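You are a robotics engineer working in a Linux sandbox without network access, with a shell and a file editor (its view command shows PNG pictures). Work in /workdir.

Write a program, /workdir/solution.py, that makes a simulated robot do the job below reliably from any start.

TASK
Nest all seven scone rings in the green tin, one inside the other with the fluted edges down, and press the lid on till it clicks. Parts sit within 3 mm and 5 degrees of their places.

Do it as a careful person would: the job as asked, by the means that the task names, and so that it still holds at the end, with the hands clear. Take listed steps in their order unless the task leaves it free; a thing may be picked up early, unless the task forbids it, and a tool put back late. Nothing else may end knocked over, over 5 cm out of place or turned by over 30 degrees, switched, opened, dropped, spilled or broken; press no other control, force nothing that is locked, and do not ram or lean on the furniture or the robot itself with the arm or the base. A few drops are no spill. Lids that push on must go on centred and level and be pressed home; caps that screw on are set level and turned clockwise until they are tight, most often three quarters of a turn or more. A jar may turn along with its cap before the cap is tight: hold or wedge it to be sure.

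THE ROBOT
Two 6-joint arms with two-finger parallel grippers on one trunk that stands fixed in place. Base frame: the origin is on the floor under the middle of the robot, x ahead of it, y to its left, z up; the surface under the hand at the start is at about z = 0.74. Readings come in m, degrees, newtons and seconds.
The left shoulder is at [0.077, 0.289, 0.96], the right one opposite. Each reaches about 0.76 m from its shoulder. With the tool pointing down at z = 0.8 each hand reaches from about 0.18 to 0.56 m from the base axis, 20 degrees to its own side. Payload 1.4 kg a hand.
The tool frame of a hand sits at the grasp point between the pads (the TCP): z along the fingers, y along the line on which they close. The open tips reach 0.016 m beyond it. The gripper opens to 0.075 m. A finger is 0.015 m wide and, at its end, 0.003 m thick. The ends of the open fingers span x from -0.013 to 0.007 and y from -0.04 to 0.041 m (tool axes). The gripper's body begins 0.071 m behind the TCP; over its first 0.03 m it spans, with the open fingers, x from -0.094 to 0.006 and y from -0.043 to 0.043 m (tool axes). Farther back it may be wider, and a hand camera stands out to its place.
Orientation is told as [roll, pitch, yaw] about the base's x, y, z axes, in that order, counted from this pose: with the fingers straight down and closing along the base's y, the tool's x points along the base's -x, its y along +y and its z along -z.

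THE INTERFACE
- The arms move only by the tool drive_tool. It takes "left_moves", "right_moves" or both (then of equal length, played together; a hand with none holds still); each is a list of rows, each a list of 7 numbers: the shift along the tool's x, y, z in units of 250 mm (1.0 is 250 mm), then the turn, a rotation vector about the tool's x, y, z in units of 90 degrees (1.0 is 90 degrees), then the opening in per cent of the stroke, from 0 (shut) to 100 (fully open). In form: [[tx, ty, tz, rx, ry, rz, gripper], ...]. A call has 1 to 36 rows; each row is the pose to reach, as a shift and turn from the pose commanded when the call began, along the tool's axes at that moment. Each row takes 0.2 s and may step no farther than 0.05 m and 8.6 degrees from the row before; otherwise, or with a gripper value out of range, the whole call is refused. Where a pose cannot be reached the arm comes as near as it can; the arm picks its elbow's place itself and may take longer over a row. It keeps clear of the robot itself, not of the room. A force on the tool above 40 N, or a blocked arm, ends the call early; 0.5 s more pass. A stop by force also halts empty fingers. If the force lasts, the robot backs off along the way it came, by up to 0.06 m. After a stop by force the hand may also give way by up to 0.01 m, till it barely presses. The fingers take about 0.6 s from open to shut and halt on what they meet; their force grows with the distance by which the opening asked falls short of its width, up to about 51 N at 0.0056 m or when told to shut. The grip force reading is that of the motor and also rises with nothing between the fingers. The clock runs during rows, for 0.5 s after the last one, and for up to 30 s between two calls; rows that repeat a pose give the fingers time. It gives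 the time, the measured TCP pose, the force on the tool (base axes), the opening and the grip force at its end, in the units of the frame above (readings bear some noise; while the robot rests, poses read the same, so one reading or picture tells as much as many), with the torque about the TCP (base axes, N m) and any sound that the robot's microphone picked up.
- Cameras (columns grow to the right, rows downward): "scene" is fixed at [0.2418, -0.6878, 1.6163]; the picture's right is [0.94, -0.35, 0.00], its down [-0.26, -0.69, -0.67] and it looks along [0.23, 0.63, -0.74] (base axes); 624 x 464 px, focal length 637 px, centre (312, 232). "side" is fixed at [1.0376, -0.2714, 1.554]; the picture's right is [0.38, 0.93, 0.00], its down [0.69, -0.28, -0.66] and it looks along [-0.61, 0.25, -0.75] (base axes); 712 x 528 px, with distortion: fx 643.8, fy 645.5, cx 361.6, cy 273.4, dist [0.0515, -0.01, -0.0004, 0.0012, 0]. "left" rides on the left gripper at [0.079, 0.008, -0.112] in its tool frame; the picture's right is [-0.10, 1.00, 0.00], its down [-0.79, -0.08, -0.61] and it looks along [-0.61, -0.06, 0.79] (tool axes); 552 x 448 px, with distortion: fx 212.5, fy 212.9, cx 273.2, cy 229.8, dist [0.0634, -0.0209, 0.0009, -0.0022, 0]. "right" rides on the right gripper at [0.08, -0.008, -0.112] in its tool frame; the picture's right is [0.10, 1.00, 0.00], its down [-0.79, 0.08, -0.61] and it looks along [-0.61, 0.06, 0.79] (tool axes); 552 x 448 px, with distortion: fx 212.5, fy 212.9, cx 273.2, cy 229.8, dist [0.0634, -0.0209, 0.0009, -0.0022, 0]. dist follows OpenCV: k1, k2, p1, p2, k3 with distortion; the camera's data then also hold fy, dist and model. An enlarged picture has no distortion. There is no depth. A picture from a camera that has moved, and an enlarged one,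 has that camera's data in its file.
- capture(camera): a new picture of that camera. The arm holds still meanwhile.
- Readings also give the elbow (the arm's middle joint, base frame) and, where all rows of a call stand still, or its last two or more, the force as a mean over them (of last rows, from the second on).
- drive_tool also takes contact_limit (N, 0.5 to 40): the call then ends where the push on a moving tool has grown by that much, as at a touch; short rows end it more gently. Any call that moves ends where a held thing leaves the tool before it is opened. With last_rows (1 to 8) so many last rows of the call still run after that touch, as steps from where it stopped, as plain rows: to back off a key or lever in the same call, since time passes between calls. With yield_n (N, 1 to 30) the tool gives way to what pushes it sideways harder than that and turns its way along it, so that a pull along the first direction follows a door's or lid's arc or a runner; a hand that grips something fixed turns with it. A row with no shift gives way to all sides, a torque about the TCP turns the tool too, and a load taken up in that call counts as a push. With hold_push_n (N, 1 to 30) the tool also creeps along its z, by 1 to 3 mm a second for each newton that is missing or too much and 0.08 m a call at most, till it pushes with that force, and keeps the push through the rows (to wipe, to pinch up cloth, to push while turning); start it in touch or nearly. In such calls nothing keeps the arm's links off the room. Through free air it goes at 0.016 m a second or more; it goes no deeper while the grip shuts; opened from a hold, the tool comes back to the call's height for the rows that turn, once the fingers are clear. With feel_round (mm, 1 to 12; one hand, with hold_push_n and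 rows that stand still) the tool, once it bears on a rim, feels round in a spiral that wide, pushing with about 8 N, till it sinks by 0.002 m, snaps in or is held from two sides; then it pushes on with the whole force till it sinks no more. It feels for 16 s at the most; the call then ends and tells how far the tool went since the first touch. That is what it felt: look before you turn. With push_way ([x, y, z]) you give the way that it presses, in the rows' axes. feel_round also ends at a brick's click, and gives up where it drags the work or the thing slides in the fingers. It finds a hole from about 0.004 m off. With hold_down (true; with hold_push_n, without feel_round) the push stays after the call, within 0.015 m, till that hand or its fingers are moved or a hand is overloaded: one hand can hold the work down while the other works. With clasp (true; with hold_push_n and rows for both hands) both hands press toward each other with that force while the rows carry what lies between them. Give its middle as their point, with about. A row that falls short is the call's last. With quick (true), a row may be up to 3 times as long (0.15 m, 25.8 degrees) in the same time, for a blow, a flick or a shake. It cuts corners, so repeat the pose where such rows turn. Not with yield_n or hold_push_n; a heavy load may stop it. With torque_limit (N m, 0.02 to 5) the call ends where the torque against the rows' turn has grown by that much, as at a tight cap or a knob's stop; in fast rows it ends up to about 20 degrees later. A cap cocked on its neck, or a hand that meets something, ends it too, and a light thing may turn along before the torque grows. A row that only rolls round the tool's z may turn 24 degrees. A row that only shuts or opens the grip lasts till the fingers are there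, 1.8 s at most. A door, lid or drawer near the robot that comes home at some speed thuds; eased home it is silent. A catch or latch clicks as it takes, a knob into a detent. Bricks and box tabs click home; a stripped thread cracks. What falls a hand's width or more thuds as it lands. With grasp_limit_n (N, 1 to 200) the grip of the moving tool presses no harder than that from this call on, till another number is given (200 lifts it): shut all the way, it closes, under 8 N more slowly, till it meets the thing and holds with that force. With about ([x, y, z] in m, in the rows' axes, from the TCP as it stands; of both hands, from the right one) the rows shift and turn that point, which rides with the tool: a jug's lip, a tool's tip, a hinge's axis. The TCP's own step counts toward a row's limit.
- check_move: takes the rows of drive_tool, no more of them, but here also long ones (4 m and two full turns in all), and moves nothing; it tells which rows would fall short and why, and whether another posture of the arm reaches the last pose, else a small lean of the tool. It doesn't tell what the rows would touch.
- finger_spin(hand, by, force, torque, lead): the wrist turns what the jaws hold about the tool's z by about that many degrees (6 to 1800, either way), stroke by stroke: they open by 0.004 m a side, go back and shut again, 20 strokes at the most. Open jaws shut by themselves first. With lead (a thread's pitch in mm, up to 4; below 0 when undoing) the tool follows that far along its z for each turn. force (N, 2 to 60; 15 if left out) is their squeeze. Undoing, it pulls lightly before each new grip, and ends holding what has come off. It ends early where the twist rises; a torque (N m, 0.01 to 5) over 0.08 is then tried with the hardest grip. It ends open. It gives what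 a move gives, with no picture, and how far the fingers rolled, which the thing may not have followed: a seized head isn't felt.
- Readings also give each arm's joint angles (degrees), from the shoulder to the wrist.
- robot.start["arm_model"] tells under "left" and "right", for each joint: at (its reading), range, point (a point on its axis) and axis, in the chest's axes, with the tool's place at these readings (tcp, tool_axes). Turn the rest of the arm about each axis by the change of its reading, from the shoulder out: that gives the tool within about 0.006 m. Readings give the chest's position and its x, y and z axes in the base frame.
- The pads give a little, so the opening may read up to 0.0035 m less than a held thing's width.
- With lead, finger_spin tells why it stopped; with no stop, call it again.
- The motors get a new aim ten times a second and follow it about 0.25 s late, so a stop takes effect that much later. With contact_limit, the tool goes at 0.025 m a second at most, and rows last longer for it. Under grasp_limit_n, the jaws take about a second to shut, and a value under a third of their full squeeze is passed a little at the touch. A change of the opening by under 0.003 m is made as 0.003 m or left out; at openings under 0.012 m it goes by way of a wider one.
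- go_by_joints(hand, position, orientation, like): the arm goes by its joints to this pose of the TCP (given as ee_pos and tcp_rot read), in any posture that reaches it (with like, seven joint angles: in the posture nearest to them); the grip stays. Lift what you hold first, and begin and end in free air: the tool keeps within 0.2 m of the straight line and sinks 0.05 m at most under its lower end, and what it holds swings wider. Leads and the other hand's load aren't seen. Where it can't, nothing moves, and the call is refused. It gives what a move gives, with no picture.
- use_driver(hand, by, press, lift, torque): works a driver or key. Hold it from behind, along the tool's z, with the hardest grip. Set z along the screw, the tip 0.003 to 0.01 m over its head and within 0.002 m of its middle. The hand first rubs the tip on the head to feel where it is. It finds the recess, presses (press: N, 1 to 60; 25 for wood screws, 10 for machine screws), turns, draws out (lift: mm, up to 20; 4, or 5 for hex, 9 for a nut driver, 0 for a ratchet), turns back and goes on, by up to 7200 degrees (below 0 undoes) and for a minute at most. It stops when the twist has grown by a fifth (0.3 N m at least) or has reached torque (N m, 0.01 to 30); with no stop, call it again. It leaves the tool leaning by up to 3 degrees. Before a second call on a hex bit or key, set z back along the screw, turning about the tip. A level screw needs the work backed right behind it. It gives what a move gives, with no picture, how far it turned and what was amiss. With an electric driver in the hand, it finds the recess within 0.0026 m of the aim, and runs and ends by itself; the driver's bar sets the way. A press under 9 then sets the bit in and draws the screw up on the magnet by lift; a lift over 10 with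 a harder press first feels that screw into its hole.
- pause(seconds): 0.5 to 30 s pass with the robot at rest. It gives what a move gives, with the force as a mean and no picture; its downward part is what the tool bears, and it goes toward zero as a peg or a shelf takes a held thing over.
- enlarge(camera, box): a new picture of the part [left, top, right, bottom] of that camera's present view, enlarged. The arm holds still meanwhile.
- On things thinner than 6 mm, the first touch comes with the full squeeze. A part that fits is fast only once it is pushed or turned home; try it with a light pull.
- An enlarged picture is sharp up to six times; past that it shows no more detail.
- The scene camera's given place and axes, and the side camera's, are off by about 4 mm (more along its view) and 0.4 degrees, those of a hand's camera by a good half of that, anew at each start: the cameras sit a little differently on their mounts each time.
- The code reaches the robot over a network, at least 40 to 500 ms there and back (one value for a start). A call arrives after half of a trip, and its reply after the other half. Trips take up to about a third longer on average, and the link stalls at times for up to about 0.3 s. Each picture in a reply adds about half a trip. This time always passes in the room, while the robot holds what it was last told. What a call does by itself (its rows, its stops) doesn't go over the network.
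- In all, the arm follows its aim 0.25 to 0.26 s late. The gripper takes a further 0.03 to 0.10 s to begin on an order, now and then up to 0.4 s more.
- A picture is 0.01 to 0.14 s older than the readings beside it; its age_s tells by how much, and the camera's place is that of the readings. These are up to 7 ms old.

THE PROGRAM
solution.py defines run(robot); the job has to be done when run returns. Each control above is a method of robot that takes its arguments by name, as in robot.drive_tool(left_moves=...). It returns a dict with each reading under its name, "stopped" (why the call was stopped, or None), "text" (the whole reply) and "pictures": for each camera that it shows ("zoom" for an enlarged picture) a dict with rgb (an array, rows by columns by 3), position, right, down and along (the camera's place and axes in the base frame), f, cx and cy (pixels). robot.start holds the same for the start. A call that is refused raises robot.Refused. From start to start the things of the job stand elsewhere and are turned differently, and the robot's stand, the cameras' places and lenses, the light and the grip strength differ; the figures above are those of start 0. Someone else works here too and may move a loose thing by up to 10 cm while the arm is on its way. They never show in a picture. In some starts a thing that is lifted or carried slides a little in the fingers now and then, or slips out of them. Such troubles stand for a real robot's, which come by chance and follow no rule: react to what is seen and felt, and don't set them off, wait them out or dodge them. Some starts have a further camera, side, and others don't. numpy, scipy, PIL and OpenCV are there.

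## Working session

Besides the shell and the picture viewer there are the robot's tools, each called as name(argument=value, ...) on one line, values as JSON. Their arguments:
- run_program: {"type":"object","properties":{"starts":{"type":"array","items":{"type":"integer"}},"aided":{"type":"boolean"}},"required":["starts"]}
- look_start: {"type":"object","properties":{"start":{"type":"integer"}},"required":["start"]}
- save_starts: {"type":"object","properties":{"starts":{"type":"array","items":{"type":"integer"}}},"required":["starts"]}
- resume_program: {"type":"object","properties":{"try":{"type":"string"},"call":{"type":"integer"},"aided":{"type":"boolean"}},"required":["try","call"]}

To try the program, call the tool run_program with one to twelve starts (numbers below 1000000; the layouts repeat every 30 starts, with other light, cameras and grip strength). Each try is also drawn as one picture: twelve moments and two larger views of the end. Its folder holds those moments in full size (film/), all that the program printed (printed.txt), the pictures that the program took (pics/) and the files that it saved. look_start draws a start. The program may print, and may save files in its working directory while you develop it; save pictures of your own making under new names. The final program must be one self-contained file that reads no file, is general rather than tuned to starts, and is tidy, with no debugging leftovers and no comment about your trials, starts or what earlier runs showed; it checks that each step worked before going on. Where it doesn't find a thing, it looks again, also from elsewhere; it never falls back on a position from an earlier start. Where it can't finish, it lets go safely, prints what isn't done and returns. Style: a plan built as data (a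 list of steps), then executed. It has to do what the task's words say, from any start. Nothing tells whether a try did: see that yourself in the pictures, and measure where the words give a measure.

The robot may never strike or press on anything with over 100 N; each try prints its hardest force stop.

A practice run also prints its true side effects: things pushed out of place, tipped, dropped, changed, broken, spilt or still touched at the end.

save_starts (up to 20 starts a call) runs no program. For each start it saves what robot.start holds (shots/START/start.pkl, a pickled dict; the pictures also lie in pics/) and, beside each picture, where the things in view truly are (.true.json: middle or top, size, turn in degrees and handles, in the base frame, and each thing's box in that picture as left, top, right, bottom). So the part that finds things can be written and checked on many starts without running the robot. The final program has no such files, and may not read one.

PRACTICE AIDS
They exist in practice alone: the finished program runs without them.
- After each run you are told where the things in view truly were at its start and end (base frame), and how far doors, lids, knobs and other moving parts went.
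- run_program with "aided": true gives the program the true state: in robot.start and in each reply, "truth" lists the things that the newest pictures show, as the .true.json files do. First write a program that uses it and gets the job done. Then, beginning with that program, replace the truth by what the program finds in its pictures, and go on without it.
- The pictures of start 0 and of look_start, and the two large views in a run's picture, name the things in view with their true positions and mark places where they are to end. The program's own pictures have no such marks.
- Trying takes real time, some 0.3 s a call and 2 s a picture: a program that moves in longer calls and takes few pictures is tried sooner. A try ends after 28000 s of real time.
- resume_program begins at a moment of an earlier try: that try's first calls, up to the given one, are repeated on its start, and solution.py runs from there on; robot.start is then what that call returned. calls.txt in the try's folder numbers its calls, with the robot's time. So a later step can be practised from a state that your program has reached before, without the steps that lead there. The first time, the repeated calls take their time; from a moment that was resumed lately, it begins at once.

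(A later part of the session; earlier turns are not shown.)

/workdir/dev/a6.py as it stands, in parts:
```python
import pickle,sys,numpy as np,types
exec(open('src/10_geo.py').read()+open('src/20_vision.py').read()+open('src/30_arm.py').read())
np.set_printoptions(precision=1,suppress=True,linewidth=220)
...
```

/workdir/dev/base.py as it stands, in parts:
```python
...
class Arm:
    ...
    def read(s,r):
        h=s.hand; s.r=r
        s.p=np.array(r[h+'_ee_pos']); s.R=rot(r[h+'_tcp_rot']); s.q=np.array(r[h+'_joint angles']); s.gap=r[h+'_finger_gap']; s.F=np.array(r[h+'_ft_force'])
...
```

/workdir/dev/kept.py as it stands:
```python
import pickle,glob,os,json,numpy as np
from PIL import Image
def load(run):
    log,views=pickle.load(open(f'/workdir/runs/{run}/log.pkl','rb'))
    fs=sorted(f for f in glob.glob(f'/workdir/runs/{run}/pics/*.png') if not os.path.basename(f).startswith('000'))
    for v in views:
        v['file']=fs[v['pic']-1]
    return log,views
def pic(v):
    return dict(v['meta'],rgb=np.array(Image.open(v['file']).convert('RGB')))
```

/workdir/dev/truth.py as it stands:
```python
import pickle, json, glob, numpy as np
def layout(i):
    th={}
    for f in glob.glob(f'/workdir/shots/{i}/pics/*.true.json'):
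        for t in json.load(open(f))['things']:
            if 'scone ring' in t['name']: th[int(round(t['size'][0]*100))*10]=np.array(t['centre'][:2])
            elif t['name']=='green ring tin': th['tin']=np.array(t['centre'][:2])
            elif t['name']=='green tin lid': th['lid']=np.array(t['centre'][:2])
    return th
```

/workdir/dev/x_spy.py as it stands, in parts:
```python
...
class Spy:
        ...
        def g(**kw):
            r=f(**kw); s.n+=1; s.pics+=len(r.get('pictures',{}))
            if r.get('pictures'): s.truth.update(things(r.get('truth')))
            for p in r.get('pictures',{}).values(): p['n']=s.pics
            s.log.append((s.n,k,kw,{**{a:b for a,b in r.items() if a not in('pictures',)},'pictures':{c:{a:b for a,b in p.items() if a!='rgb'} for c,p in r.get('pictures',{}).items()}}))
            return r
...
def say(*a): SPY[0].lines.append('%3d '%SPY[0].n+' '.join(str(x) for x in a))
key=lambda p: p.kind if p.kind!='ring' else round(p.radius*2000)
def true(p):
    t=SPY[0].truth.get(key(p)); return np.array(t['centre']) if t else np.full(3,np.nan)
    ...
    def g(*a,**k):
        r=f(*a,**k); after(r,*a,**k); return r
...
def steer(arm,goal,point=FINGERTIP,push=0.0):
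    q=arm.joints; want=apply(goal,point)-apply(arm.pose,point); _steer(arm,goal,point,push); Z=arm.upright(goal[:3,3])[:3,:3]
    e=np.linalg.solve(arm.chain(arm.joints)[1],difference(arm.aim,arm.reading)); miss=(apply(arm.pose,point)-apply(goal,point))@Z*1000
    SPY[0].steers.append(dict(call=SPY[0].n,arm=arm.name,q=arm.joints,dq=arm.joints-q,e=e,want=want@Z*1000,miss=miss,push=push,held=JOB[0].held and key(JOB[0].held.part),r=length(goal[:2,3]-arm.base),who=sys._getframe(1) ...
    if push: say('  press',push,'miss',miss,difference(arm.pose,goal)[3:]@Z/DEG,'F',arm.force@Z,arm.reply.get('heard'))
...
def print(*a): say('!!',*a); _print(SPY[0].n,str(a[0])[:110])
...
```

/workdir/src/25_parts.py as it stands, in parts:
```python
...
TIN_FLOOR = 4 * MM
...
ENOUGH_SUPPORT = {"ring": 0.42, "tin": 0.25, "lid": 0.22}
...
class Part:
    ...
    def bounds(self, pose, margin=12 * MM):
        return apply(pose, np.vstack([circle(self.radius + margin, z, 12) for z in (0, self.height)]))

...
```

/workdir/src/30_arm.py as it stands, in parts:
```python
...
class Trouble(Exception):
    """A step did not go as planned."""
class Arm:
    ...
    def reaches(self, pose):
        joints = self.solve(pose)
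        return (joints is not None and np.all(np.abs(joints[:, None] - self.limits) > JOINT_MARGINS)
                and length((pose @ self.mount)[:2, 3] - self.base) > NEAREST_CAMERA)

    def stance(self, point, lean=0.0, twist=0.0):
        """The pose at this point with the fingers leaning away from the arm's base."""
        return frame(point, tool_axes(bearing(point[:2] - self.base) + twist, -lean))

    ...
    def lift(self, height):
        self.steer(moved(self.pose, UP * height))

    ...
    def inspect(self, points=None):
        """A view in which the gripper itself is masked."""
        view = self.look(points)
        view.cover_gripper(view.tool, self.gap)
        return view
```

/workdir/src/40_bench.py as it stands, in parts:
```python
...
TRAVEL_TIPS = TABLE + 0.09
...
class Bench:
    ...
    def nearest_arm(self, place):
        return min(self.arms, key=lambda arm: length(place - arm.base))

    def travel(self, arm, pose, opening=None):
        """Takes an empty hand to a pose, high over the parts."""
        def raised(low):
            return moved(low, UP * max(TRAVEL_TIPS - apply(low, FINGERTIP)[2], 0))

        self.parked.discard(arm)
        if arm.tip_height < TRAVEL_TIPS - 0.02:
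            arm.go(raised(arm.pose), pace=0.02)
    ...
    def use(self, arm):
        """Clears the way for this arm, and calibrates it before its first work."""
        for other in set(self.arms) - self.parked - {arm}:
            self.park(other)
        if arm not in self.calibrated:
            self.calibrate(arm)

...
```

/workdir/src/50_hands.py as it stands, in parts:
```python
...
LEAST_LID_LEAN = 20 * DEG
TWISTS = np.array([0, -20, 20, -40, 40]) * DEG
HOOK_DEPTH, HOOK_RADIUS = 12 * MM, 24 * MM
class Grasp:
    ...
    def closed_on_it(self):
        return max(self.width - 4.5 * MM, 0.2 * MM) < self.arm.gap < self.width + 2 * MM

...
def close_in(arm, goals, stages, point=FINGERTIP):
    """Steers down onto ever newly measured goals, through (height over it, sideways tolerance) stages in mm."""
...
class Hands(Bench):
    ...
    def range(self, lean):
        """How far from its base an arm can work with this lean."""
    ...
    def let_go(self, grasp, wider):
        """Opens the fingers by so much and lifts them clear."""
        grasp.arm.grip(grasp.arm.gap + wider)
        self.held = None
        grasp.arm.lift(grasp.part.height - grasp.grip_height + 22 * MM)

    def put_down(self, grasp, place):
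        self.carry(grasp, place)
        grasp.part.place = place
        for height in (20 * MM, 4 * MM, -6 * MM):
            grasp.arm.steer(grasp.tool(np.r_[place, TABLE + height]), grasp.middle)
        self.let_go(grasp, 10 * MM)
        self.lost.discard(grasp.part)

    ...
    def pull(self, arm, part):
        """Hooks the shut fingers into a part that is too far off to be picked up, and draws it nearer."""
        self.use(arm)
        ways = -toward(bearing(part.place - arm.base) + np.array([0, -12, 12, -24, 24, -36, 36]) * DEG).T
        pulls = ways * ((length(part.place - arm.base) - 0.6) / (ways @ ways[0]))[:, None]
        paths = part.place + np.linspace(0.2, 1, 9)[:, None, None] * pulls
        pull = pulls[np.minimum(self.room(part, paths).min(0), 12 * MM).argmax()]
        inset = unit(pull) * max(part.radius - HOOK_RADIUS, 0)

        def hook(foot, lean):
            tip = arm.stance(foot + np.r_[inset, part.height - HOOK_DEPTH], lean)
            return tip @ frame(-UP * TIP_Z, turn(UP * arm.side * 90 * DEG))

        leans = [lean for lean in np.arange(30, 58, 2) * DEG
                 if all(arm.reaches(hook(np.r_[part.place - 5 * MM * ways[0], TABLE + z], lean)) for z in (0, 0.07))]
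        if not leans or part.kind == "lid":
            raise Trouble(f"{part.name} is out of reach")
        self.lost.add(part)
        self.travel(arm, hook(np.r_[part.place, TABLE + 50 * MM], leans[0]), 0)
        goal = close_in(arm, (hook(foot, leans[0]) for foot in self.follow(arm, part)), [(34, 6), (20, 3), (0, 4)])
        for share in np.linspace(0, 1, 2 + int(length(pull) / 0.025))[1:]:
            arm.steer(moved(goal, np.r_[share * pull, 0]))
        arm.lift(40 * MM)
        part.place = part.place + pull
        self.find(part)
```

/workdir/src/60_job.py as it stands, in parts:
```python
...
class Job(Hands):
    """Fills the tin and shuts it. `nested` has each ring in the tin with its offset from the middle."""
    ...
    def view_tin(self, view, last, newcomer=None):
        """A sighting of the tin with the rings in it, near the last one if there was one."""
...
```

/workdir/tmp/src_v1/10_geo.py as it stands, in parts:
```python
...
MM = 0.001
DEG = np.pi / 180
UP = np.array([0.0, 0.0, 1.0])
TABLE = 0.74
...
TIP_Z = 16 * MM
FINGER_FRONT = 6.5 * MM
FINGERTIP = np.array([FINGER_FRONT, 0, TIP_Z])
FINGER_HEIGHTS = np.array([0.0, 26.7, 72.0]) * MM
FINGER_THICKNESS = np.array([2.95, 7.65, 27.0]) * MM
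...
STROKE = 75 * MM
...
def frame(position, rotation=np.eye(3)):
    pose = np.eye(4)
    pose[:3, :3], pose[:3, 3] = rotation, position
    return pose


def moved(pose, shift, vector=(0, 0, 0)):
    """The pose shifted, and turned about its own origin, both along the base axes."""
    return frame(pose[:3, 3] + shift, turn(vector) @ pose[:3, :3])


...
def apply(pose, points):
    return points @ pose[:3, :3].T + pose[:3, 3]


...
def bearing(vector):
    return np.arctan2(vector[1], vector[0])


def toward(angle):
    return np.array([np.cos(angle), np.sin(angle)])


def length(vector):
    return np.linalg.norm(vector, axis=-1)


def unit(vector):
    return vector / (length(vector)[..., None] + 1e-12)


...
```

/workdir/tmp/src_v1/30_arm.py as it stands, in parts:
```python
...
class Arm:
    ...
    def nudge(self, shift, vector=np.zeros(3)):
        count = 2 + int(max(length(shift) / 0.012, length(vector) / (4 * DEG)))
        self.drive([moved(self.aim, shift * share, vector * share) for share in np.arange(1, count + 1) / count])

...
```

```bash
cd /workdir && cat src/60_job.py src/90_run.py dev/x_spy.py
```

```text
# -------------------------------------------------------------------------------------------------------- the job

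MOST_LEAN_AT_TIN = 24 * DEG
EASY_REACH = 0.28, 0.45
LONG_REACH = 0.5
TIP_CLEARANCE = 3.5 * MM
PRESSES = range(0, 45, 5)


class Job(Hands):
    """Fills the tin and shuts it. `nested` has each ring in the tin with its offset from the middle."""

    def __init__(self, robot):
        super().__init__(robot)
        self.nested = {}

    def awkwardness(self, places):
        """For a tin at these places: the stopovers that the parts would need, and how cramped or stretched the arms are."""
        reaches = [length(places - arm.base) for arm in self.arms]
        strains = [np.abs(own - np.clip(own, *EASY_REACH)) / 0.04 + np.clip((0.4 - other) / 0.1, 0, 0.5)
                   for own, other in (reaches, reaches[::-1])]
        return sum(np.min([strain + (self.lean(arm, part, part.place) > MOST_LEAN_AT_TIN)
                           for arm, strain in zip(self.arms, strains)], axis=0) for part in self.known(self.tin))

    def place_tin(self):
        """Moves the tin if the work is much easier elsewhere."""
        self.find_lost()
        for _ in range(2):
            spots = self.free_spots(self.tin)
            if not len(spots) or self.awkwardness(self.tin.place) < self.awkwardness(spots).min() + 3:
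                return
            self.shift(self.tin, self.awkwardness)
            self.find(self.tin)

    def fetch(self, part):
        """Picks a part up with a hand that works well at the tin, after a stopover if need be."""
        self.find_lost()
        arms = sorted(self.arms, key=lambda arm: length(self.tin.place - arm.base))
        arms = arms[:1 + (length(self.tin.place - arms[1].base) < LONG_REACH)]

        def leans(places):
            return np.array([self.lean(arm, part, places, self.tin.place) for arm in arms])

        for _ in range(3):
            choice = leans(part.place).argmin()
            lean = leans(part.place)[choice]
            if lean <= min(max(MOST_LEAN_AT_TIN, leans(self.tin.place).min()), LEANS[-1]):
                return self.pick(arms[choice], part, lean)
            self.shift(part, lambda spots: leans(spots).min(0) / (4 * DEG))
        raise Trouble(f"no hand can take {part.name} to the tin")

    def view_tin(self, view, last, newcomer=None):
        """A sighting of the tin with the rings in it, near the last one if there was one."""
        if last:
            seen = refine(view, self.tin, frame(last.point), 3 * MM, windows=(4, 2.5, 1.5, 1))
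        else:
            seen = sight(view, self.tin, frame(np.r_[self.tin.place, TABLE]), 22 * MM, 12 * MM)
        inside = {ring: (offset, 0.5 * MM) for ring, offset in self.nested.items()}
        return refine(view, self.tin, seen.pose, 2 * MM, inside={**inside, **(newcomer or {})}, windows=(2, 1.5, 1, 0.7))

    def cross_check(self, watcher, grasp, eye, own, last):
        """Corrects the hold along its own camera's line of sight by a look from the side; returns that look's sighting."""
        part, tin = grasp.part, self.tin
        view = watcher.inspect(np.vstack([tin.bounds(own.pose, 18 * MM), part.bounds(grasp.pose, 18 * MM)]))
        last = last or self.view_tin(view, None)
        view.cover_gripper(moved(grasp.arm.pose, last.point - own.point), grasp.arm.gap)
        held = refine(view, part, moved(grasp.pose, last.point - own.point), 2 * MM, 0.5 * DEG, windows=(3, 2, 1.5, 1, 0.7))
        part.hide(view, held.pose)
        side = self.view_tin(view, last)
        hubs = apply(grasp.pose, part.hub), apply(held.pose, part.hub)
        rays = unit(np.array([hubs[0] - eye, view.pose[:3, 3] - hubs[1]]))
        conflict = hubs[1] - apply(side.pose, tin.hub) - hubs[0] + apply(own.pose, tin.hub)
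        shares = np.linalg.lstsq(rays.T, conflict, rcond=None)[0]
        clear = all(seen.support > 0.7 * ENOUGH_SUPPORT[each.kind] for each, seen in ((part, held), (tin, side)))
        if clear and length(conflict - shares @ rays) < 1.5 * MM and abs(shares[0]) < 4 * MM:
            grasp.hold = inverse(grasp.arm.pose) @ moved(grasp.pose, shares[0] * rays[0])
        return side if clear else None

    def goals(self, grasp, target):
        """The tool's pose that has the held part at `target` from the tin's foot, each time from new pictures."""
        arm, tin, own, side = grasp.arm, self.tin, None, None
        watcher = self.arms[arm is self.arms[0]]
        posted = self.post(watcher, tin.place)
        while True:
            around = tin.bounds(own.pose, 6 * MM) if own else tin.bounds(frame(np.r_[tin.place, TABLE]), 20 * MM)
            view = arm.inspect(np.vstack([around, grasp.part.bounds(grasp.pose, 4 * MM)]))
            grasp.track(view)
            own = self.view_tin(view, own)
            if own.support < ENOUGH_SUPPORT["tin"]:
                self.lost.add(tin)
                raise Trouble("the tin is no longer where it was")
            tin.place = own.point[:2]
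            if posted:
                side = self.cross_check(watcher, grasp, view.pose[:3, 3], own, side)
            yield grasp.tool(own.point + target)

    def seated(self, arm, ring):
        """Looks into the tin, and notes the ring as nested if it stands on the floor there."""
        view = arm.inspect(self.tin.bounds(frame(np.r_[self.tin.place, TABLE]), 15 * MM))
        seen = self.view_tin(view, None, {ring: (np.zeros(2), 2 * MM)})
        if seen.support < ENOUGH_SUPPORT["tin"] or seen.inside[ring][1] < 0.35:
            return False
        self.standing.remove(ring)
        self.nested = {each: offset for each, (offset, _) in seen.inside.items()}
        return True

    def nest(self, ring):
        if ring in self.lost:
            arm = self.nearest_arm(self.tin.place)
            self.use(arm)
            self.travel(arm, arm.stance(np.r_[self.tin.place, TRAVEL_TIPS], self.lean(arm, ring, self.tin.place)), STROKE)
            if self.seated(arm, ring):
                return
        grasp = self.fetch(ring)
        self.carry(grasp, self.tin.place)
        outer = next(reversed(self.nested), None)
        mouth = TIN_FLOOR + outer.height if outer else self.tin.height
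        release = mouth + TIP_CLEARANCE - grasp.grip_height
        middle = self.nested[outer] / 3 if outer else np.zeros(2)
        entry = (mouth - release) / MM
        stages = [(entry + 11, 3), (entry + 4, 1), (entry - 6, 2), (6, 1.5), (0, 0.7)]
        close_in(grasp.arm, self.goals(grasp, np.r_[middle, release]), stages, grasp.middle)
        self.let_go(grasp, 6 * MM)
        if not self.seated(grasp.arm, ring):
            raise Trouble(f"{ring.name} is not seated in the tin")

    def shut(self):
        grasp = self.fetch(self.lid)
        arm = grasp.arm
        self.carry(grasp, self.tin.place, CARRY + 25 * MM)
        goal = close_in(arm, self.goals(grasp, UP * self.tin.height), [(25, 4), (11, 2), (4, 0.7)], grasp.middle)
        home = moved(goal, UP * (LID_SHUT - self.tin.height))
        for push in PRESSES:
            arm.steer(home, grasp.middle, push)
            if "snap" in str(arm.reply.get("heard")):
                break
        else:
            raise Trouble("the lid did not click")
        arm.steer(home, grasp.middle)
        self.let_go(grasp, 16 * MM)

    def back_off(self):
        """After trouble: stands what is still in the hand on a free spot."""
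        grasp, self.held = self.held, None
        if grasp and grasp.closed_on_it():
            self.use(grasp.arm)
            self.put_down(grasp, self.best_spot(grasp.arm, grasp.part, grasp.lean, lambda spots: 0))
            self.lost.add(grasp.part)
        elif grasp:
            self.let_go(grasp, 0)
# ------------------------------------------------------------------------------------------------------- the plan

ATTEMPTS = 5


def make_plan(job):
    """The steps in their order, each as (what it does, its method, the method's arguments)."""
    return [("look over the table", job.look_over, ()),
            ("make sure of each part's place", job.find_all, ()),
            ("stand the tin within easy reach", job.place_tin, ()),
            *[(f"nest {ring.name}", job.nest, (ring,)) for ring in job.rings],
            ("press the lid on", job.shut, ()),
            ("take the hands clear", job.park_both, ())]


def succeeds(job, name, action, arguments=()):
    try:
        action(*arguments)
        return True
    except (Trouble, job.robot.Refused) as trouble:
        print(f"Could not {name}: {trouble}.")
        return False


def run(robot):
    job = Job(robot)
    plan = make_plan(job)
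    for index, step in enumerate(plan):
        for _ in range(ATTEMPTS):
            if succeeds(job, *step):
                break
            succeeds(job, "back off", job.back_off)
        else:
            succeeds(job, "take the hands clear", job.park_both)
            print("Not done: " + "; ".join(name for name, _, _ in plan[index:]) + ".")
            return
    print("All seven rings are nested in the tin and the lid has clicked on.")


# ---- dev wrapper
import pickle,sys,time,traceback
np.set_printoptions(precision=1,suppress=True,linewidth=200)
def things(truth):
    th={}
    for t in truth or []:
        if 'scone ring' in t['name']: th[int(round(max(t['size'][:2])*100))*10]=t
        elif t['name']=='green ring tin': th['tin']=t
        elif t['name']=='green tin lid': th['lid']=t
    return th
class Spy:
    def __init__(s,robot): s._r=robot; s.start=robot.start; s.Refused=robot.Refused; s.n=0; s.pics=0; s.truth=things(robot.start.get('truth')); s.log=[]; s.lines=[]; s.views=[]; s.steers=[]
    def __getattr__(s,k):
        f=getattr(s._r,k)
        def g(**kw):
            r=f(**kw); s.n+=1; s.pics+=len(r.get('pictures',{}))
            if r.get('pictures'): s.truth.update(things(r.get('truth')))
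            for p in r.get('pictures',{}).values(): p['n']=s.pics
            s.log.append((s.n,k,kw,{**{a:b for a,b in r.items() if a not in('pictures',)},'pictures':{c:{a:b for a,b in p.items() if a!='rgb'} for c,p in r.get('pictures',{}).items()}}))
            return r
        return g
SPY=[None]
def say(*a): SPY[0].lines.append('%3d '%SPY[0].n+' '.join(str(x) for x in a))
key=lambda p: p.kind if p.kind!='ring' else round(p.radius*2000)
def true(p):
    t=SPY[0].truth.get(key(p)); return np.array(t['centre']) if t else np.full(3,np.nan)
def wrap(cls,name,after):
    f=getattr(cls,name)
    def g(*a,**k):
        r=f(*a,**k); after(r,*a,**k); return r
    setattr(cls,name,g)
def keep(view,**kw): SPY[0].views.append(dict(call=SPY[0].n,pic=view.picture.get('n'),meta={k:v for k,v in view.picture.items() if k!='rgb'},pose=view.pose,tool=view.tool,truth=dict(SPY[0].truth),**kw))
_sight=sight
def sight(view,part,guess,*a,**k):
    s=_sight(view,part,guess,*a,**k); who=sys._getframe(1).f_code.co_name
    say('  sight',who,key(part),'sup %.2f'%s.support,'d',(s.point-guess[:3,3])*1000,'z %.1f'%((s.point[2]-TABLE)*1000),'tilt',s.pose[:2,2]/DEG,'vs true',(s.point-true(part))[:2]*1000)
    keep(view,tag=who,k=key(part),guess=guess,found=s.pose,args=a); return s
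def _seated(ok,job,arm,ring):
    say('seated',key(ring),ok,' '.join('%d:%s/%s'%(key(r),f*1000,(true(r)-true(job.tin))[:2]*1000) for r,f in job.nested.items()))
wrap(Job,'seated',_seated)
_view_tin=Job.view_tin
def view_tin(job,view,last,newcomer=None):
    s=_view_tin(job,view,last,newcomer); who=sys._getframe(1).f_code.co_name; job.last_tin=s
    keep(view,tag='tin',who=who,k='tin',found=s.pose,sup=s.support,inside={key(r):v for r,v in s.inside.items()})
    g=job.held
    if g and who=='goals':
        Z=g.arm.upright(s.point)[:3,:3]; h=g.pose; c=apply(h,UP*g.part.height/2)-apply(s.pose,UP*.02); t=true(g.part)-true(job.tin)
        say('  tin sup %.2f z %.1f'%(s.support,(s.point[2]-TABLE)*1000),'mid',(apply(h,UP*g.part.height/2)-s.point-UP*g.part.height/2)@Z*1000,'err',(c-t)@Z*1000,'tilt',h[:3,2]@Z[:,:2]/DEG,SPY[0].truth.get(key(g.part),{}).get('tilt'),'F',g.arm.force)
        SPY[0].views[-1].update(hold=g.hold,held=key(g.part),Z=Z,err=(c-t)@Z*1000,mid=c@Z*1000)
    elif newcomer: say('  tin sup %.2f'%s.support,' '.join('%d(%.2f)'%(key(r),u) for r,(f,u) in s.inside.items()))
    return s
Job.view_tin=view_tin
_cross=Job.cross_check
def cross_check(job,watcher,g,eye,own,last):
    before=g.pose; r=_cross(job,watcher,g,eye,own,last); Z=g.arm.upright(own.point)[:3,:3]
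    c=apply(g.pose,UP*g.part.height/2)-apply(own.pose,UP*.02); t=true(g.part)-true(job.tin)
    say('    cross',watcher.name,'tin %.2f'%job.last_tin.support,'held %.2f'%SPY[0].refined,'by',(g.pose-before)[:3,3]@Z*1000,'err',(c-t)@Z*1000)
    SPY[0].views[-1].update(held=key(g.part),hold=g.hold,Z=Z,err=(c-t)@Z*1000,mid=c@Z*1000,by=(g.pose-before)[:3,3]@Z*1000,own=own.pose,body=before,hand=g.arm.pose,handgap=g.arm.gap,eye=eye,side_held=SPY[0].refined_pose)
    return r
Job.cross_check=cross_check
_refine=refine
def refine(view,part,*a,**k):
    s=_refine(view,part,*a,**k)
    if part.kind!='tin' or sys._getframe(1).f_code.co_name=='track': SPY[0].refined=s.support; SPY[0].refined_pose=s.pose
    return s
_track=Grasp.track
def track(g,view):
    h=g.hold
    try: _track(g,view)
    finally:
        d=difference(g.hold@frame(g.part.hub),h@frame(g.part.hub)); m=difference(g.hold@frame(g.part.hub),g.meant@frame(g.part.hub))
        if g.unseen or length(d[:3])>.002 or length(d[3:])>2*DEG or sys.exc_info()[0]: say('  TRACK',key(g.part),'sup %.2f'%SPY[0].refined,'unseen',g.unseen,'change',d[:3]*1000,d[3:]/DEG,'drift',m[:3]*1000,m[3:]/DEG,'gap %.1f'%(g.arm.gap*1000))
        keep(view,tag='track',k=key(g.part),found=view.tool@g.hold,guess=view.tool@h)
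Grasp.track=track
_steer=Arm.steer
def steer(arm,goal,point=FINGERTIP,push=0.0):
    q=arm.joints; want=apply(goal,point)-apply(arm.pose,point); _steer(arm,goal,point,push); Z=arm.upright(goal[:3,3])[:3,:3]
    e=np.linalg.solve(arm.chain(arm.joints)[1],difference(arm.aim,arm.reading)); miss=(apply(arm.pose,point)-apply(goal,point))@Z*1000
    SPY[0].steers.append(dict(call=SPY[0].n,arm=arm.name,q=arm.joints,dq=arm.joints-q,e=e,want=want@Z*1000,miss=miss,push=push,held=JOB[0].held and key(JOB[0].held.part),r=length(goal[:2,3]-arm.base),who=sys._getframe(1).f_code.co_name))
    if push: say('  press',push,'miss',miss,difference(arm.pose,goal)[3:]@Z/DEG,'F',arm.force@Z,arm.reply.get('heard'))
Arm.steer=steer
JOB=[None]
wrap(Job,'__init__',lambda r,job,robot: JOB.__setitem__(0,job))
wrap(Hands,'pull',lambda r,b,arm,part: say('pulled',key(part),part.place*1000))
wrap(Bench,'post',lambda r,b,arm,place: say('post',arm.name,r,arm.pose[:3,3]*1000,'tin',place*1000))
wrap(Arm,'learn',lambda r,arm,*a: say('  learn',arm.name,arm.offsets/DEG))
wrap(Bench,'calibrate',lambda r,b,arm: say('calibrated',arm.name,(arm.mount@inverse(arm.given_mount))[:3,3]*1000))
wrap(Hands,'pick',lambda g,b,arm,part,lean,deep=False: say('picked',key(part),arm.name,'lean %.0f gap %.1f grip_height %.1f'%(lean/DEG,arm.gap*1000,g.grip_height*1000),'tilt',(arm.pose@g.hold)[:2,2]/DEG))
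wrap(Hands,'put_down',lambda r,b,g,place: say('put down',key(g.part),place*1000))
wrap(Arm,'inspect',lambda v,arm,points=None: keep(v,tag='inspect',who=sys._getframe(2).f_code.co_name,gap=arm.gap))
_run=run; _print=print
def print(*a): say('!!',*a); _print(SPY[0].n,str(a[0])[:110])
def run(robot):
    SPY[0]=robot=Spy(robot)
    try: _run(robot)
    except Exception as e: say('CRASH',traceback.format_exc()); _print('CRASH',repr(e)[:100])
    finally:
        pickle.dump((robot.log,robot.views),open('log.pkl','wb')); pickle.dump(robot.steers,open('steers.pkl','wb')); open('trace.txt','w').write('\n'.join(robot.lines)+'\n')
```

View /workdir/start0/pics/000_scene.png

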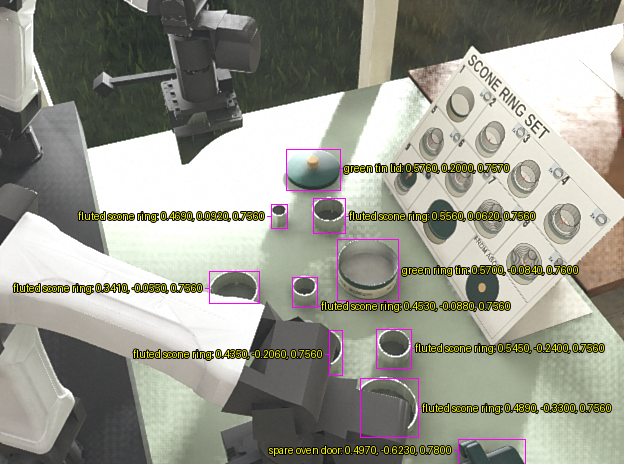

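```bash
cd /workdir && ls runs | tail -30 && ls dev && cat dev/lib.py && cat dev/land.py && cat tmp/lay2.py && cat dev/show.py
```

```text
018_start58
019_start60
019_start62
019_start63
019_start65
019_start66
019_start67
019_start69
019_start70
019_start71
019_start73
019_start74
019_start77
020_start60
020_start73
020_start74
021_start60
021_start73
021_start74
022_start74
023_start60
023_start67
023_start70
023_start73
023_start74
023_start77
024_start64
024_start65
024_start68
024_start69
a1.py
a2.py
a3.py
a4.py
a5.py
a6.py
base.py
c1.py
c2.py
c3.py
c4.py
c5.py
c6.py
c7.py
c8.py
c9.py
e1.py
e2.py
e3.py
e4.py
e5.py
e6.py
e7.py
e8.py
e9.py
errs.py
fine.py
g1.py
g2.py
g3.py
h1.py
h2.py
joints.py
kept.py
land.py
lib.py
old_arm.py
old_calibration.py
old_survey.py
picks.py
plot.py
show.py
slack.py
slack2.py
truth.py
vis0.py
x_common.py
x_fric.py
x_fric2.py
x_spy.py
x_steer.py
import glob,sys,pickle,json,os
for f in sorted(glob.glob('/workdir/src/[1-8]*.py')): exec(compile(open(f).read(),f,'exec'))
np.set_printoptions(precision=1,suppress=True,linewidth=200)
sys.path.insert(0,'/workdir/dev')
from truth import layout
class Stub:
    class Refused(Exception): pass
    def __init__(s,i): s.start=pickle.load(open(f'/workdir/shots/{i}/start.pkl','rb'))
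def others(i):
    th={}
    for f in glob.glob(f'/workdir/shots/{i}/pics/*.true.json'):
        for t in json.load(open(f))['things']:
            if 'scone ring' not in t['name'] and 'green' not in t['name']: th[t['name']]=t
    return th
import sys; sys.path.insert(0,'dev')
from lib import *
rows=[]
for run in sorted(sum([glob.glob(f'runs/{a}*') for a in sys.argv[1].split(',')],[])):
    log,views=pickle.load(open(f'{run}/log.pkl','rb')); last=None
    for v in views:
        if v['tag']=='tin' and 'mid' in v: last=v
        elif v['tag']=='tin' and v['who']=='seated' and last and v['call']-last['call']<6 and last['held'] in v['inside']:
            k=last['held']; off,sup=v['inside'][k]; Z=last['Z']; t=(np.array(v['truth'][k]['centre'])-v['truth']['tin']['centre'])@Z*1000
            rows.append((k,*last['mid'],*(np.r_[off,0]@Z*1000)[:2],*t[:2],*last['err'][:2],sup)); 
            if len(sys.argv)>2 or length(t[:2])>2.1: print(run[5:],v['call'],k,'mid',last['mid'],'err',last['err'],'landed',(np.r_[off,0]@Z*1000)[:2],'true',t[:2],'sup %.2f'%sup)
            last=None
R=np.array(rows); np.set_printoptions(precision=2)
for nm,s in(('wall',R[:,0]>60),('60,50',(R[:,0]<=60)&(R[:,0]>40)),('40,30',R[:,0]<=40)):
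    r=R[s]; print(nm,len(r),'landed',r[:,4:6].mean(0),r[:,4:6].std(0),'shift',(r[:,4:6]-r[:,1:3]).mean(0),(r[:,4:6]-r[:,1:3]).std(0),'err',r[:,8:10].mean(0),r[:,8:10].std(0),'seat est-true',(r[:,4:6]-r[:,6:8]).mean(0),(r[:,4:6]-r[:,6:8]).std(0))
import sys; sys.path.insert(0,'dev')
from lib import *
for i in range(30):
    j=Job(Stub(i)); L=layout(i)
    for p in j.standing:
        v=L[p.kind if p.kind!='ring' else round(p.radius*2000)]; p.place=np.array(v['centre'] if isinstance(v,dict) else v)[:2]; j.bare.append(p.place)
    spots=j.free_spots(j.tin); arm=j.nearest_arm(j.tin.place); a0=j.awkwardness(j.tin.place); t0=j.tin.place; out=''
    if a0>=j.awkwardness(spots).min()+3:
        j.tin.place=j.best_spot(arm,j.tin,max(j.lean(arm,j.tin,t0),30*DEG),j.awkwardness); out='-> %s aw %.1f room %.0f'%((j.tin.place*1000).round(),j.awkwardness(j.tin.place),j.room(j.tin,j.tin.place)*1000)
    print(i,(t0*1000).round(),'aw %.1f best %.1f'%(a0,j.awkwardness(spots).min()),out,'reach',[round(float(length(j.tin.place-a.base)),2) for a in j.arms])
print((j.ranges*1000).round())
"""show.py run out cols width  tag:call ...  draws kept views with the fit"""
exec(open('/workdir/dev/lib.py').read())
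from kept import *
def part_of(k):
    if k=='tin': return Part("the tin", "tin", 51 * MM, 40 * MM, (49.8 * MM, 39.8 * MM))
    if k=='lid': return Part("the lid", "lid", 55 * MM, 33 * MM, (54.5 * MM, 10.5 * MM))
    return scone_ring(k)
def draw(v,w):
    V=View(pic(v),v['pose'],v['tool']); im=V.picture['rgb'][...,::-1].copy()
    if 'found' in v:
        p=part_of(v['k'])
        for kind,pts in p.edges(apply(inverse(v['found']),V.pose[:3,3])):
            for x in V.project(apply(v['found'],pts))[::2]: cv2.circle(im,tuple(x.round().astype(int).tolist()),1,(0,0,255),-1)
    im=cv2.resize(im,(w,w*448//552),interpolation=cv2.INTER_AREA); cv2.putText(im,'%s %d %s'%(v['run'],v['call'],v.get('k','')),(4,14),0,.5,(0,255,255),1)
    return im
if __name__=='__main__':
    out,cols,w=sys.argv[1],int(sys.argv[2]),int(sys.argv[3]); ims=[]
    for a in sys.argv[4:]:
        run,calls=a.split(':'); log,views=load(run)
        for c in calls.split(','):
            v=[v for v in views if v['call']<=int(c)][-1]; v['run']=run[-2:]; ims.append(draw(v,w))
    ims+=[ims[0]*0]*(-len(ims)%cols)
    cv2.imwrite(out,np.vstack([np.hstack(ims[i:i+cols]) for i in range(0,len(ims),cols)]))
```

```bash
cd /workdir && cp -r src tmp/src_v2a && python - <<'E'
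import re
def sub(f,a,b,n=1):
    s=open(f).read(); assert s.count(a)>=1,(f,a); open(f,'w').write(s.replace(a,b,n))
# near parts, gap, opening
sub('src/50_hands.py','TWISTS = np.array([0, -20, 20, -40, 40]) * DEG','TWISTS = np.array([0, -20, 20, -40, 40, -60, 60]) * DEG')
sub('src/50_hands.py','max(self.width - 4.5 * MM, 0.2 * MM)','max(self.width - 4.5 * MM, 0.05 * MM)')
sub('src/60_job.py','self.let_go(grasp, 0)','self.let_go(grasp, 10 * MM)')
sub('src/60_job.py','TIP_CLEARANCE = 3.5 * MM','TIP_CLEARANCE = 4.5 * MM\nCENTRED, IN_PLACE = 1.7 * MM, 3 * MM')
# pull with a margin
sub('src/50_hands.py','''        leans = [lean for lean in np.arange(30, 58, 2) * DEG
                 if all(arm.reaches(hook(np.r_[part.place - 5 * MM * ways[0], TABLE + z], lean)) for z in (0, 0.07))]
''','''        leans = [lean for margin in (25 * MM, 15 * MM, 5 * MM) for lean in np.arange(30, 56, 2) * DEG
                 if all(arm.reaches(hook(np.r_[part.place - margin * ways[0], TABLE + z], lean)) for z in (0, 0.07))]
''')
sub('src/40_bench.py','''        def raised(low):
            return moved(low, UP * max(TRAVEL_TIPS - apply(low, FINGERTIP)[2], 0))
''','''        def raised(low):
            rise, inward = UP * max(TRAVEL_TIPS - apply(low, FINGERTIP)[2], 0), np.r_[unit(arm.base - low[:2, 3]), 0]
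            poses = [moved(low, rise + inward * nearer) for nearer in np.arange(0, 0.05, 0.01)]
            return next((high for high in poses if arm.reaches(high)), poses[0])
''')
# seated / hover / centre
sub('src/60_job.py','''    def seated(self, arm, ring):
        """Looks into the tin, and notes the ring as nested if it stands on the floor there."""
        view = arm.inspect(self.tin.bounds(frame(np.r_[self.tin.place, TABLE]), 15 * MM))
        seen = self.view_tin(view, None, {ring: (np.zeros(2), 2 * MM)})
        if seen.support < ENOUGH_SUPPORT["tin"] or seen.inside[ring][1] < 0.35:
            return False
        self.standing.remove(ring)
        self.nested = {each: offset for each, (offset, _) in seen.inside.items()}
        return True

    def nest(self, ring):
        if ring in self.lost:
            arm = self.nearest_arm(self.tin.place)
            self.use(arm)
            self.travel(arm, arm.stance(np.r_[self.tin.place, TRAVEL_TIPS], self.lean(arm, ring, self.tin.place)), STROKE)
            if self.seated(arm, ring):
                return
''','''    def hover(self, opening):
        """Brings the nearer hand over the tin, and returns its arm."""
        arm = self.nearest_arm(self.tin.place)
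        self.use(arm)
        self.travel(arm, arm.stance(np.r_[self.tin.place, TRAVEL_TIPS], self.lean(arm, self.tin, self.tin.place)), opening)
        return arm

    def seated(self, arm, ring):
        """Looks into the tin. If the ring stands on the floor there, notes it as nested and returns the tin's sighting."""
        view = arm.inspect(self.tin.bounds(frame(np.r_[self.tin.place, TABLE]), 15 * MM))
        seen = self.view_tin(view, None, {ring: (self.nested.get(ring, np.zeros(2)), 2 * MM)})
        if seen.support < ENOUGH_SUPPORT["tin"] or seen.inside[ring][1] < 0.35:
            return None
        self.standing = [part for part in self.standing if part is not ring]
        self.nested = {each: offset for each, (offset, _) in seen.inside.items()}
        return seen

    def nest(self, ring):
        if ring in self.lost and self.seated(self.hover(STROKE), ring):
            return
''')
sub('src/60_job.py','''    def shut(self):''','''    def nudge(self, ring):
        """Dips the shut fingers into the innermost ring and pushes it toward the tin's middle, looking after each step."""
        def foot():
            seen = self.seated(arm, ring)
            if not seen:
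                raise Trouble(f"{ring.name} does not show clearly in the tin")
            return seen.point + np.r_[self.nested[ring], TIN_FLOOR]

        arm, way = self.hover(0), np.r_[-unit(self.nested[ring]), 0]
        lean, depth = self.lean(arm, ring, self.tin.place), min(0.4 * ring.radius, HOOK_DEPTH)
        start = way * max(ring.radius - depth / 2 - 13 * MM, 0) + UP * (ring.height - depth)
        goals = (arm.stance(foot() + start, lean) @ frame(-TIP_MIDDLE) for _ in itertools.count())
        goal = close_in(arm, goals, [(depth / MM + 20, 5), (depth / MM + 8, 1.2), (0, 2)], TIP_MIDDLE)
        for _ in range(10):
            to_go = -self.nested[ring] @ way[:2]
            if to_go < 0.8 * MM:
                break
            ahead = (apply(arm.pose, TIP_MIDDLE) - apply(goal, TIP_MIDDLE)) @ way
            arm.steer(moved(goal, way * (ahead + to_go)), TIP_MIDDLE)
            foot()
        arm.steer(goal, TIP_MIDDLE)
        arm.lift(depth + 22 * MM)
        foot()

    def centre(self, ring):
        for _ in range(2):
            if length(self.nested[ring]) > CENTRED:
                self.nudge(ring)
        if length(self.nested[ring]) > IN_PLACE:
            raise Trouble(f"{ring.name} stays {length(self.nested[ring]) / MM:.1f} mm off the middle")

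    def shut(self):''')
sub('src/10_geo.py','FINGERTIP = np.array([FINGER_FRONT, 0, TIP_Z])','FINGERTIP = np.array([FINGER_FRONT, 0, TIP_Z])\nTIP_MIDDLE = np.array([-1.5 * MM, 0, TIP_Z])')
open('src/90_run.py','w').write('''# ------------------------------------------------------------------------------------------------------- the plan

@dataclass
class Step:
    """One step of the plan. The job goes on after a failed step only if that is not vital."""
    name: str
    action: callable
    arguments: tuple = ()
    attempts: int = 6
    vital: bool = True


def make_plan(job):
    plan = [Step("look over the table", job.look_over, attempts=2),
            Step("make sure of each part's place", job.find_all, attempts=2),
            Step("stand the tin within easy reach", job.place_tin, vital=False)]
    for ring in job.rings:
        plan += [Step(f"nest {ring.name}", job.nest, (ring,)),
                 Step(f"centre {ring.name}", job.centre, (ring,), attempts=2, vital=False)]
    return plan + [Step("press the lid on", job.shut), Step("take the hands clear", job.park_both)]


def succeeds(job, step):
    try:
        step.action(*step.arguments)
        return True
    except (Trouble, job.robot.Refused) as trouble:
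        print(f"Could not {step.name}: {trouble}.")
        return False


def carry_out(job, step):
    for _ in range(step.attempts):
        if succeeds(job, step):
            return True
        succeeds(job, Step("back off", job.back_off))
    return False


def run(robot):
    job = Job(robot)
    plan, undone = make_plan(job), []
    for index, step in enumerate(plan):
        if not carry_out(job, step):
            undone += plan[index:] if step.vital else [step]
            if step.vital:
                carry_out(job, plan[-1])
                break
    print("Not done: " + "; ".join(step.name for step in undone) + "." if undone
          else "All seven rings are nested in the tin and the lid has clicked on.")
''')
sub('dev/x_spy.py',"say('seated',key(ring),ok,","say('seated' if sys._getframe(2).f_code.co_name=='nest' else '  nudged',key(ring),bool(ok),")
sub('dev/x_spy.py',"JOB=[None]\n","JOB=[None]\nwrap(Job,'nudge',lambda r,job,ring: say('NUDGED',key(ring),job.nested[ring]*1000,(true(ring)-true(job.tin))[:2]*1000))\n")
E
cat > dev/x_off.py <<'E'
# dev: lands every ring off centre on purpose
_goals=Job.goals; RNG=np.random.default_rng()
def goals(job,g,target):
    if g.part.kind=='ring':
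        outer=next(reversed(job.nested),None); o=job.nested[outer] if outer else np.zeros(2)
        a=bearing(o)+RNG.uniform(-1.2,1.2) if outer else RNG.uniform(0,6.3)
        target=np.r_[toward(a)*2.5*MM,target[2]]
    return _goals(job,g,target)
Job.goals=goals
E
./mk.sh dev/x_spy.py dev/x_off.py && python tmp/lay2.py; cat tmp/reach.py
```

```text
0 [570. -84.] aw 22.8 best 2.3 -> [400.  40.] aw 2.3 room 20 reach [0.43, 0.48]
1 [539. -62.] aw 20.0 best 1.0 -> [340. -50.] aw 1.5 room 34 reach [0.45, 0.38]
2 [436. 119.] aw 4.0 best 2.9  reach [0.42, 0.56]
3 [ 463. -109.] aw 2.0 best 0.2  reach [0.57, 0.45]
4 [730. 188.] aw 45.8 best 0.0 -> [500. 330.] aw 0.0 room 41 reach [0.44, 0.77]
5 [460. -45.] aw 7.9 best 1.0 -> [360.  20.] aw 1.0 room 43 reach [0.41, 0.44]
6 [298. 147.] aw 1.0 best 1.0  reach [0.28, 0.51]
7 [527. -70.] aw 18.1 best 2.3 -> [ 460. -100.] aw 4.0 room 50 reach [0.57, 0.45]
8 [592. 326.] aw 18.5 best 2.0 -> [510. 300.] aw 2.0 room 62 reach [0.45, 0.75]
9 [503.  75.] aw 13.3 best 2.0 -> [390.   0.] aw 2.0 room 45 reach [0.45, 0.45]
10 [ 480. -116.] aw 4.7 best 1.0 -> [360.  20.] aw 1.0 room 39 reach [0.41, 0.44]
11 [ 307. -120.] aw 3.0 best 0.0 -> [360. -30.] aw 0.0 room 63 reach [0.45, 0.4]
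12 [432. 346.] aw 2.0 best 2.0  reach [0.37, 0.75]
13 [ 372. -196.] aw 4.0 best 1.7  reach [0.59, 0.33]
14 [ 577. -123.] aw 21.3 best 2.0 -> [420. -70.] aw 2.0 room 21 reach [0.52, 0.43]
15 [495. -60.] aw 13.4 best 1.5 -> [400.  10.] aw 1.5 room 19 reach [0.45, 0.46]
16 [ 509. -146.] aw 8.0 best 2.6 -> [ 480. -150.] aw 3.0 room 63 reach [0.62, 0.45]
17 [ 597. -140.] aw 24.1 best 2.0 -> [ 500. -100.] aw 8.7 room 19 reach [0.59, 0.48]
18 [459. -91.] aw 5.1 best 3.4  reach [0.56, 0.45]
19 [ 367. -121.] aw 4.0 best 3.6  reach [0.52, 0.36]
20 [293.  62.] aw 2.5 best 2.0  reach [0.33, 0.43]
21 [519. 114.] aw 11.1 best 2.0 -> [480. 140.] aw 2.0 room 29 reach [0.45, 0.61]
22 [509. 192.] aw 4.3 best 0.1 -> [490. 190.] aw 2.0 room 88 reach [0.44, 0.65]
23 [ 582. -127.] aw 21.0 best 1.0 -> [ 490. -180.] aw 1.0 room 16 reach [0.64, 0.45]
24 [484. 195.] aw 5.0 best 3.4  reach [0.44, 0.65]
25 [458. -15.] aw 9.8 best 1.0 -> [390.   0.] aw 1.0 room 40 reach [0.45, 0.45]
26 [514. -80.] aw 12.9 best 0.0 -> [330.   0.] aw 0.0 room 41 reach [0.4, 0.4]
27 [450. -65.] aw 4.1 best 1.5  reach [0.53, 0.46]
28 [316. 404.] aw 1.7 best 1.0  reach [0.28, 0.75]
29 [480. -76.] aw 9.2 best 1.0 -> [360.  40.] aw 1.4 room 33 reach [0.4, 0.45]
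[516. 525. 533. 542. 551. 560. 568. 577. 586. 595. 604. 612. 621. 630. 637. 646. 655. 662. 670. 677.]
import pickle,sys,re,numpy as np
np.set_printoptions(precision=3,suppress=True,linewidth=200)
for run in sys.argv[1:]:
    log,_=pickle.load(open(f'runs/{run}/log.pkl','rb')); last={}; k0=0
    for n,k,kw,r in log:
        if k=='drive_tool':
            h=list(kw)[0].split('_')[0]
            if 'out of reach' in r['text'] and k0<2: k0+=1; print(run,n,len(kw[h+'_moves']),'from',last.get(h),'to',r[h+'_ee_pos'],r[h+'_tcp_rot'],r[h+'_joint angles'],[l[:330] for l in r['text'].split('\n') if 'out of reach' in l])
            last[h]=r[h+'_ee_pos'],r[h+'_tcp_rot']
```

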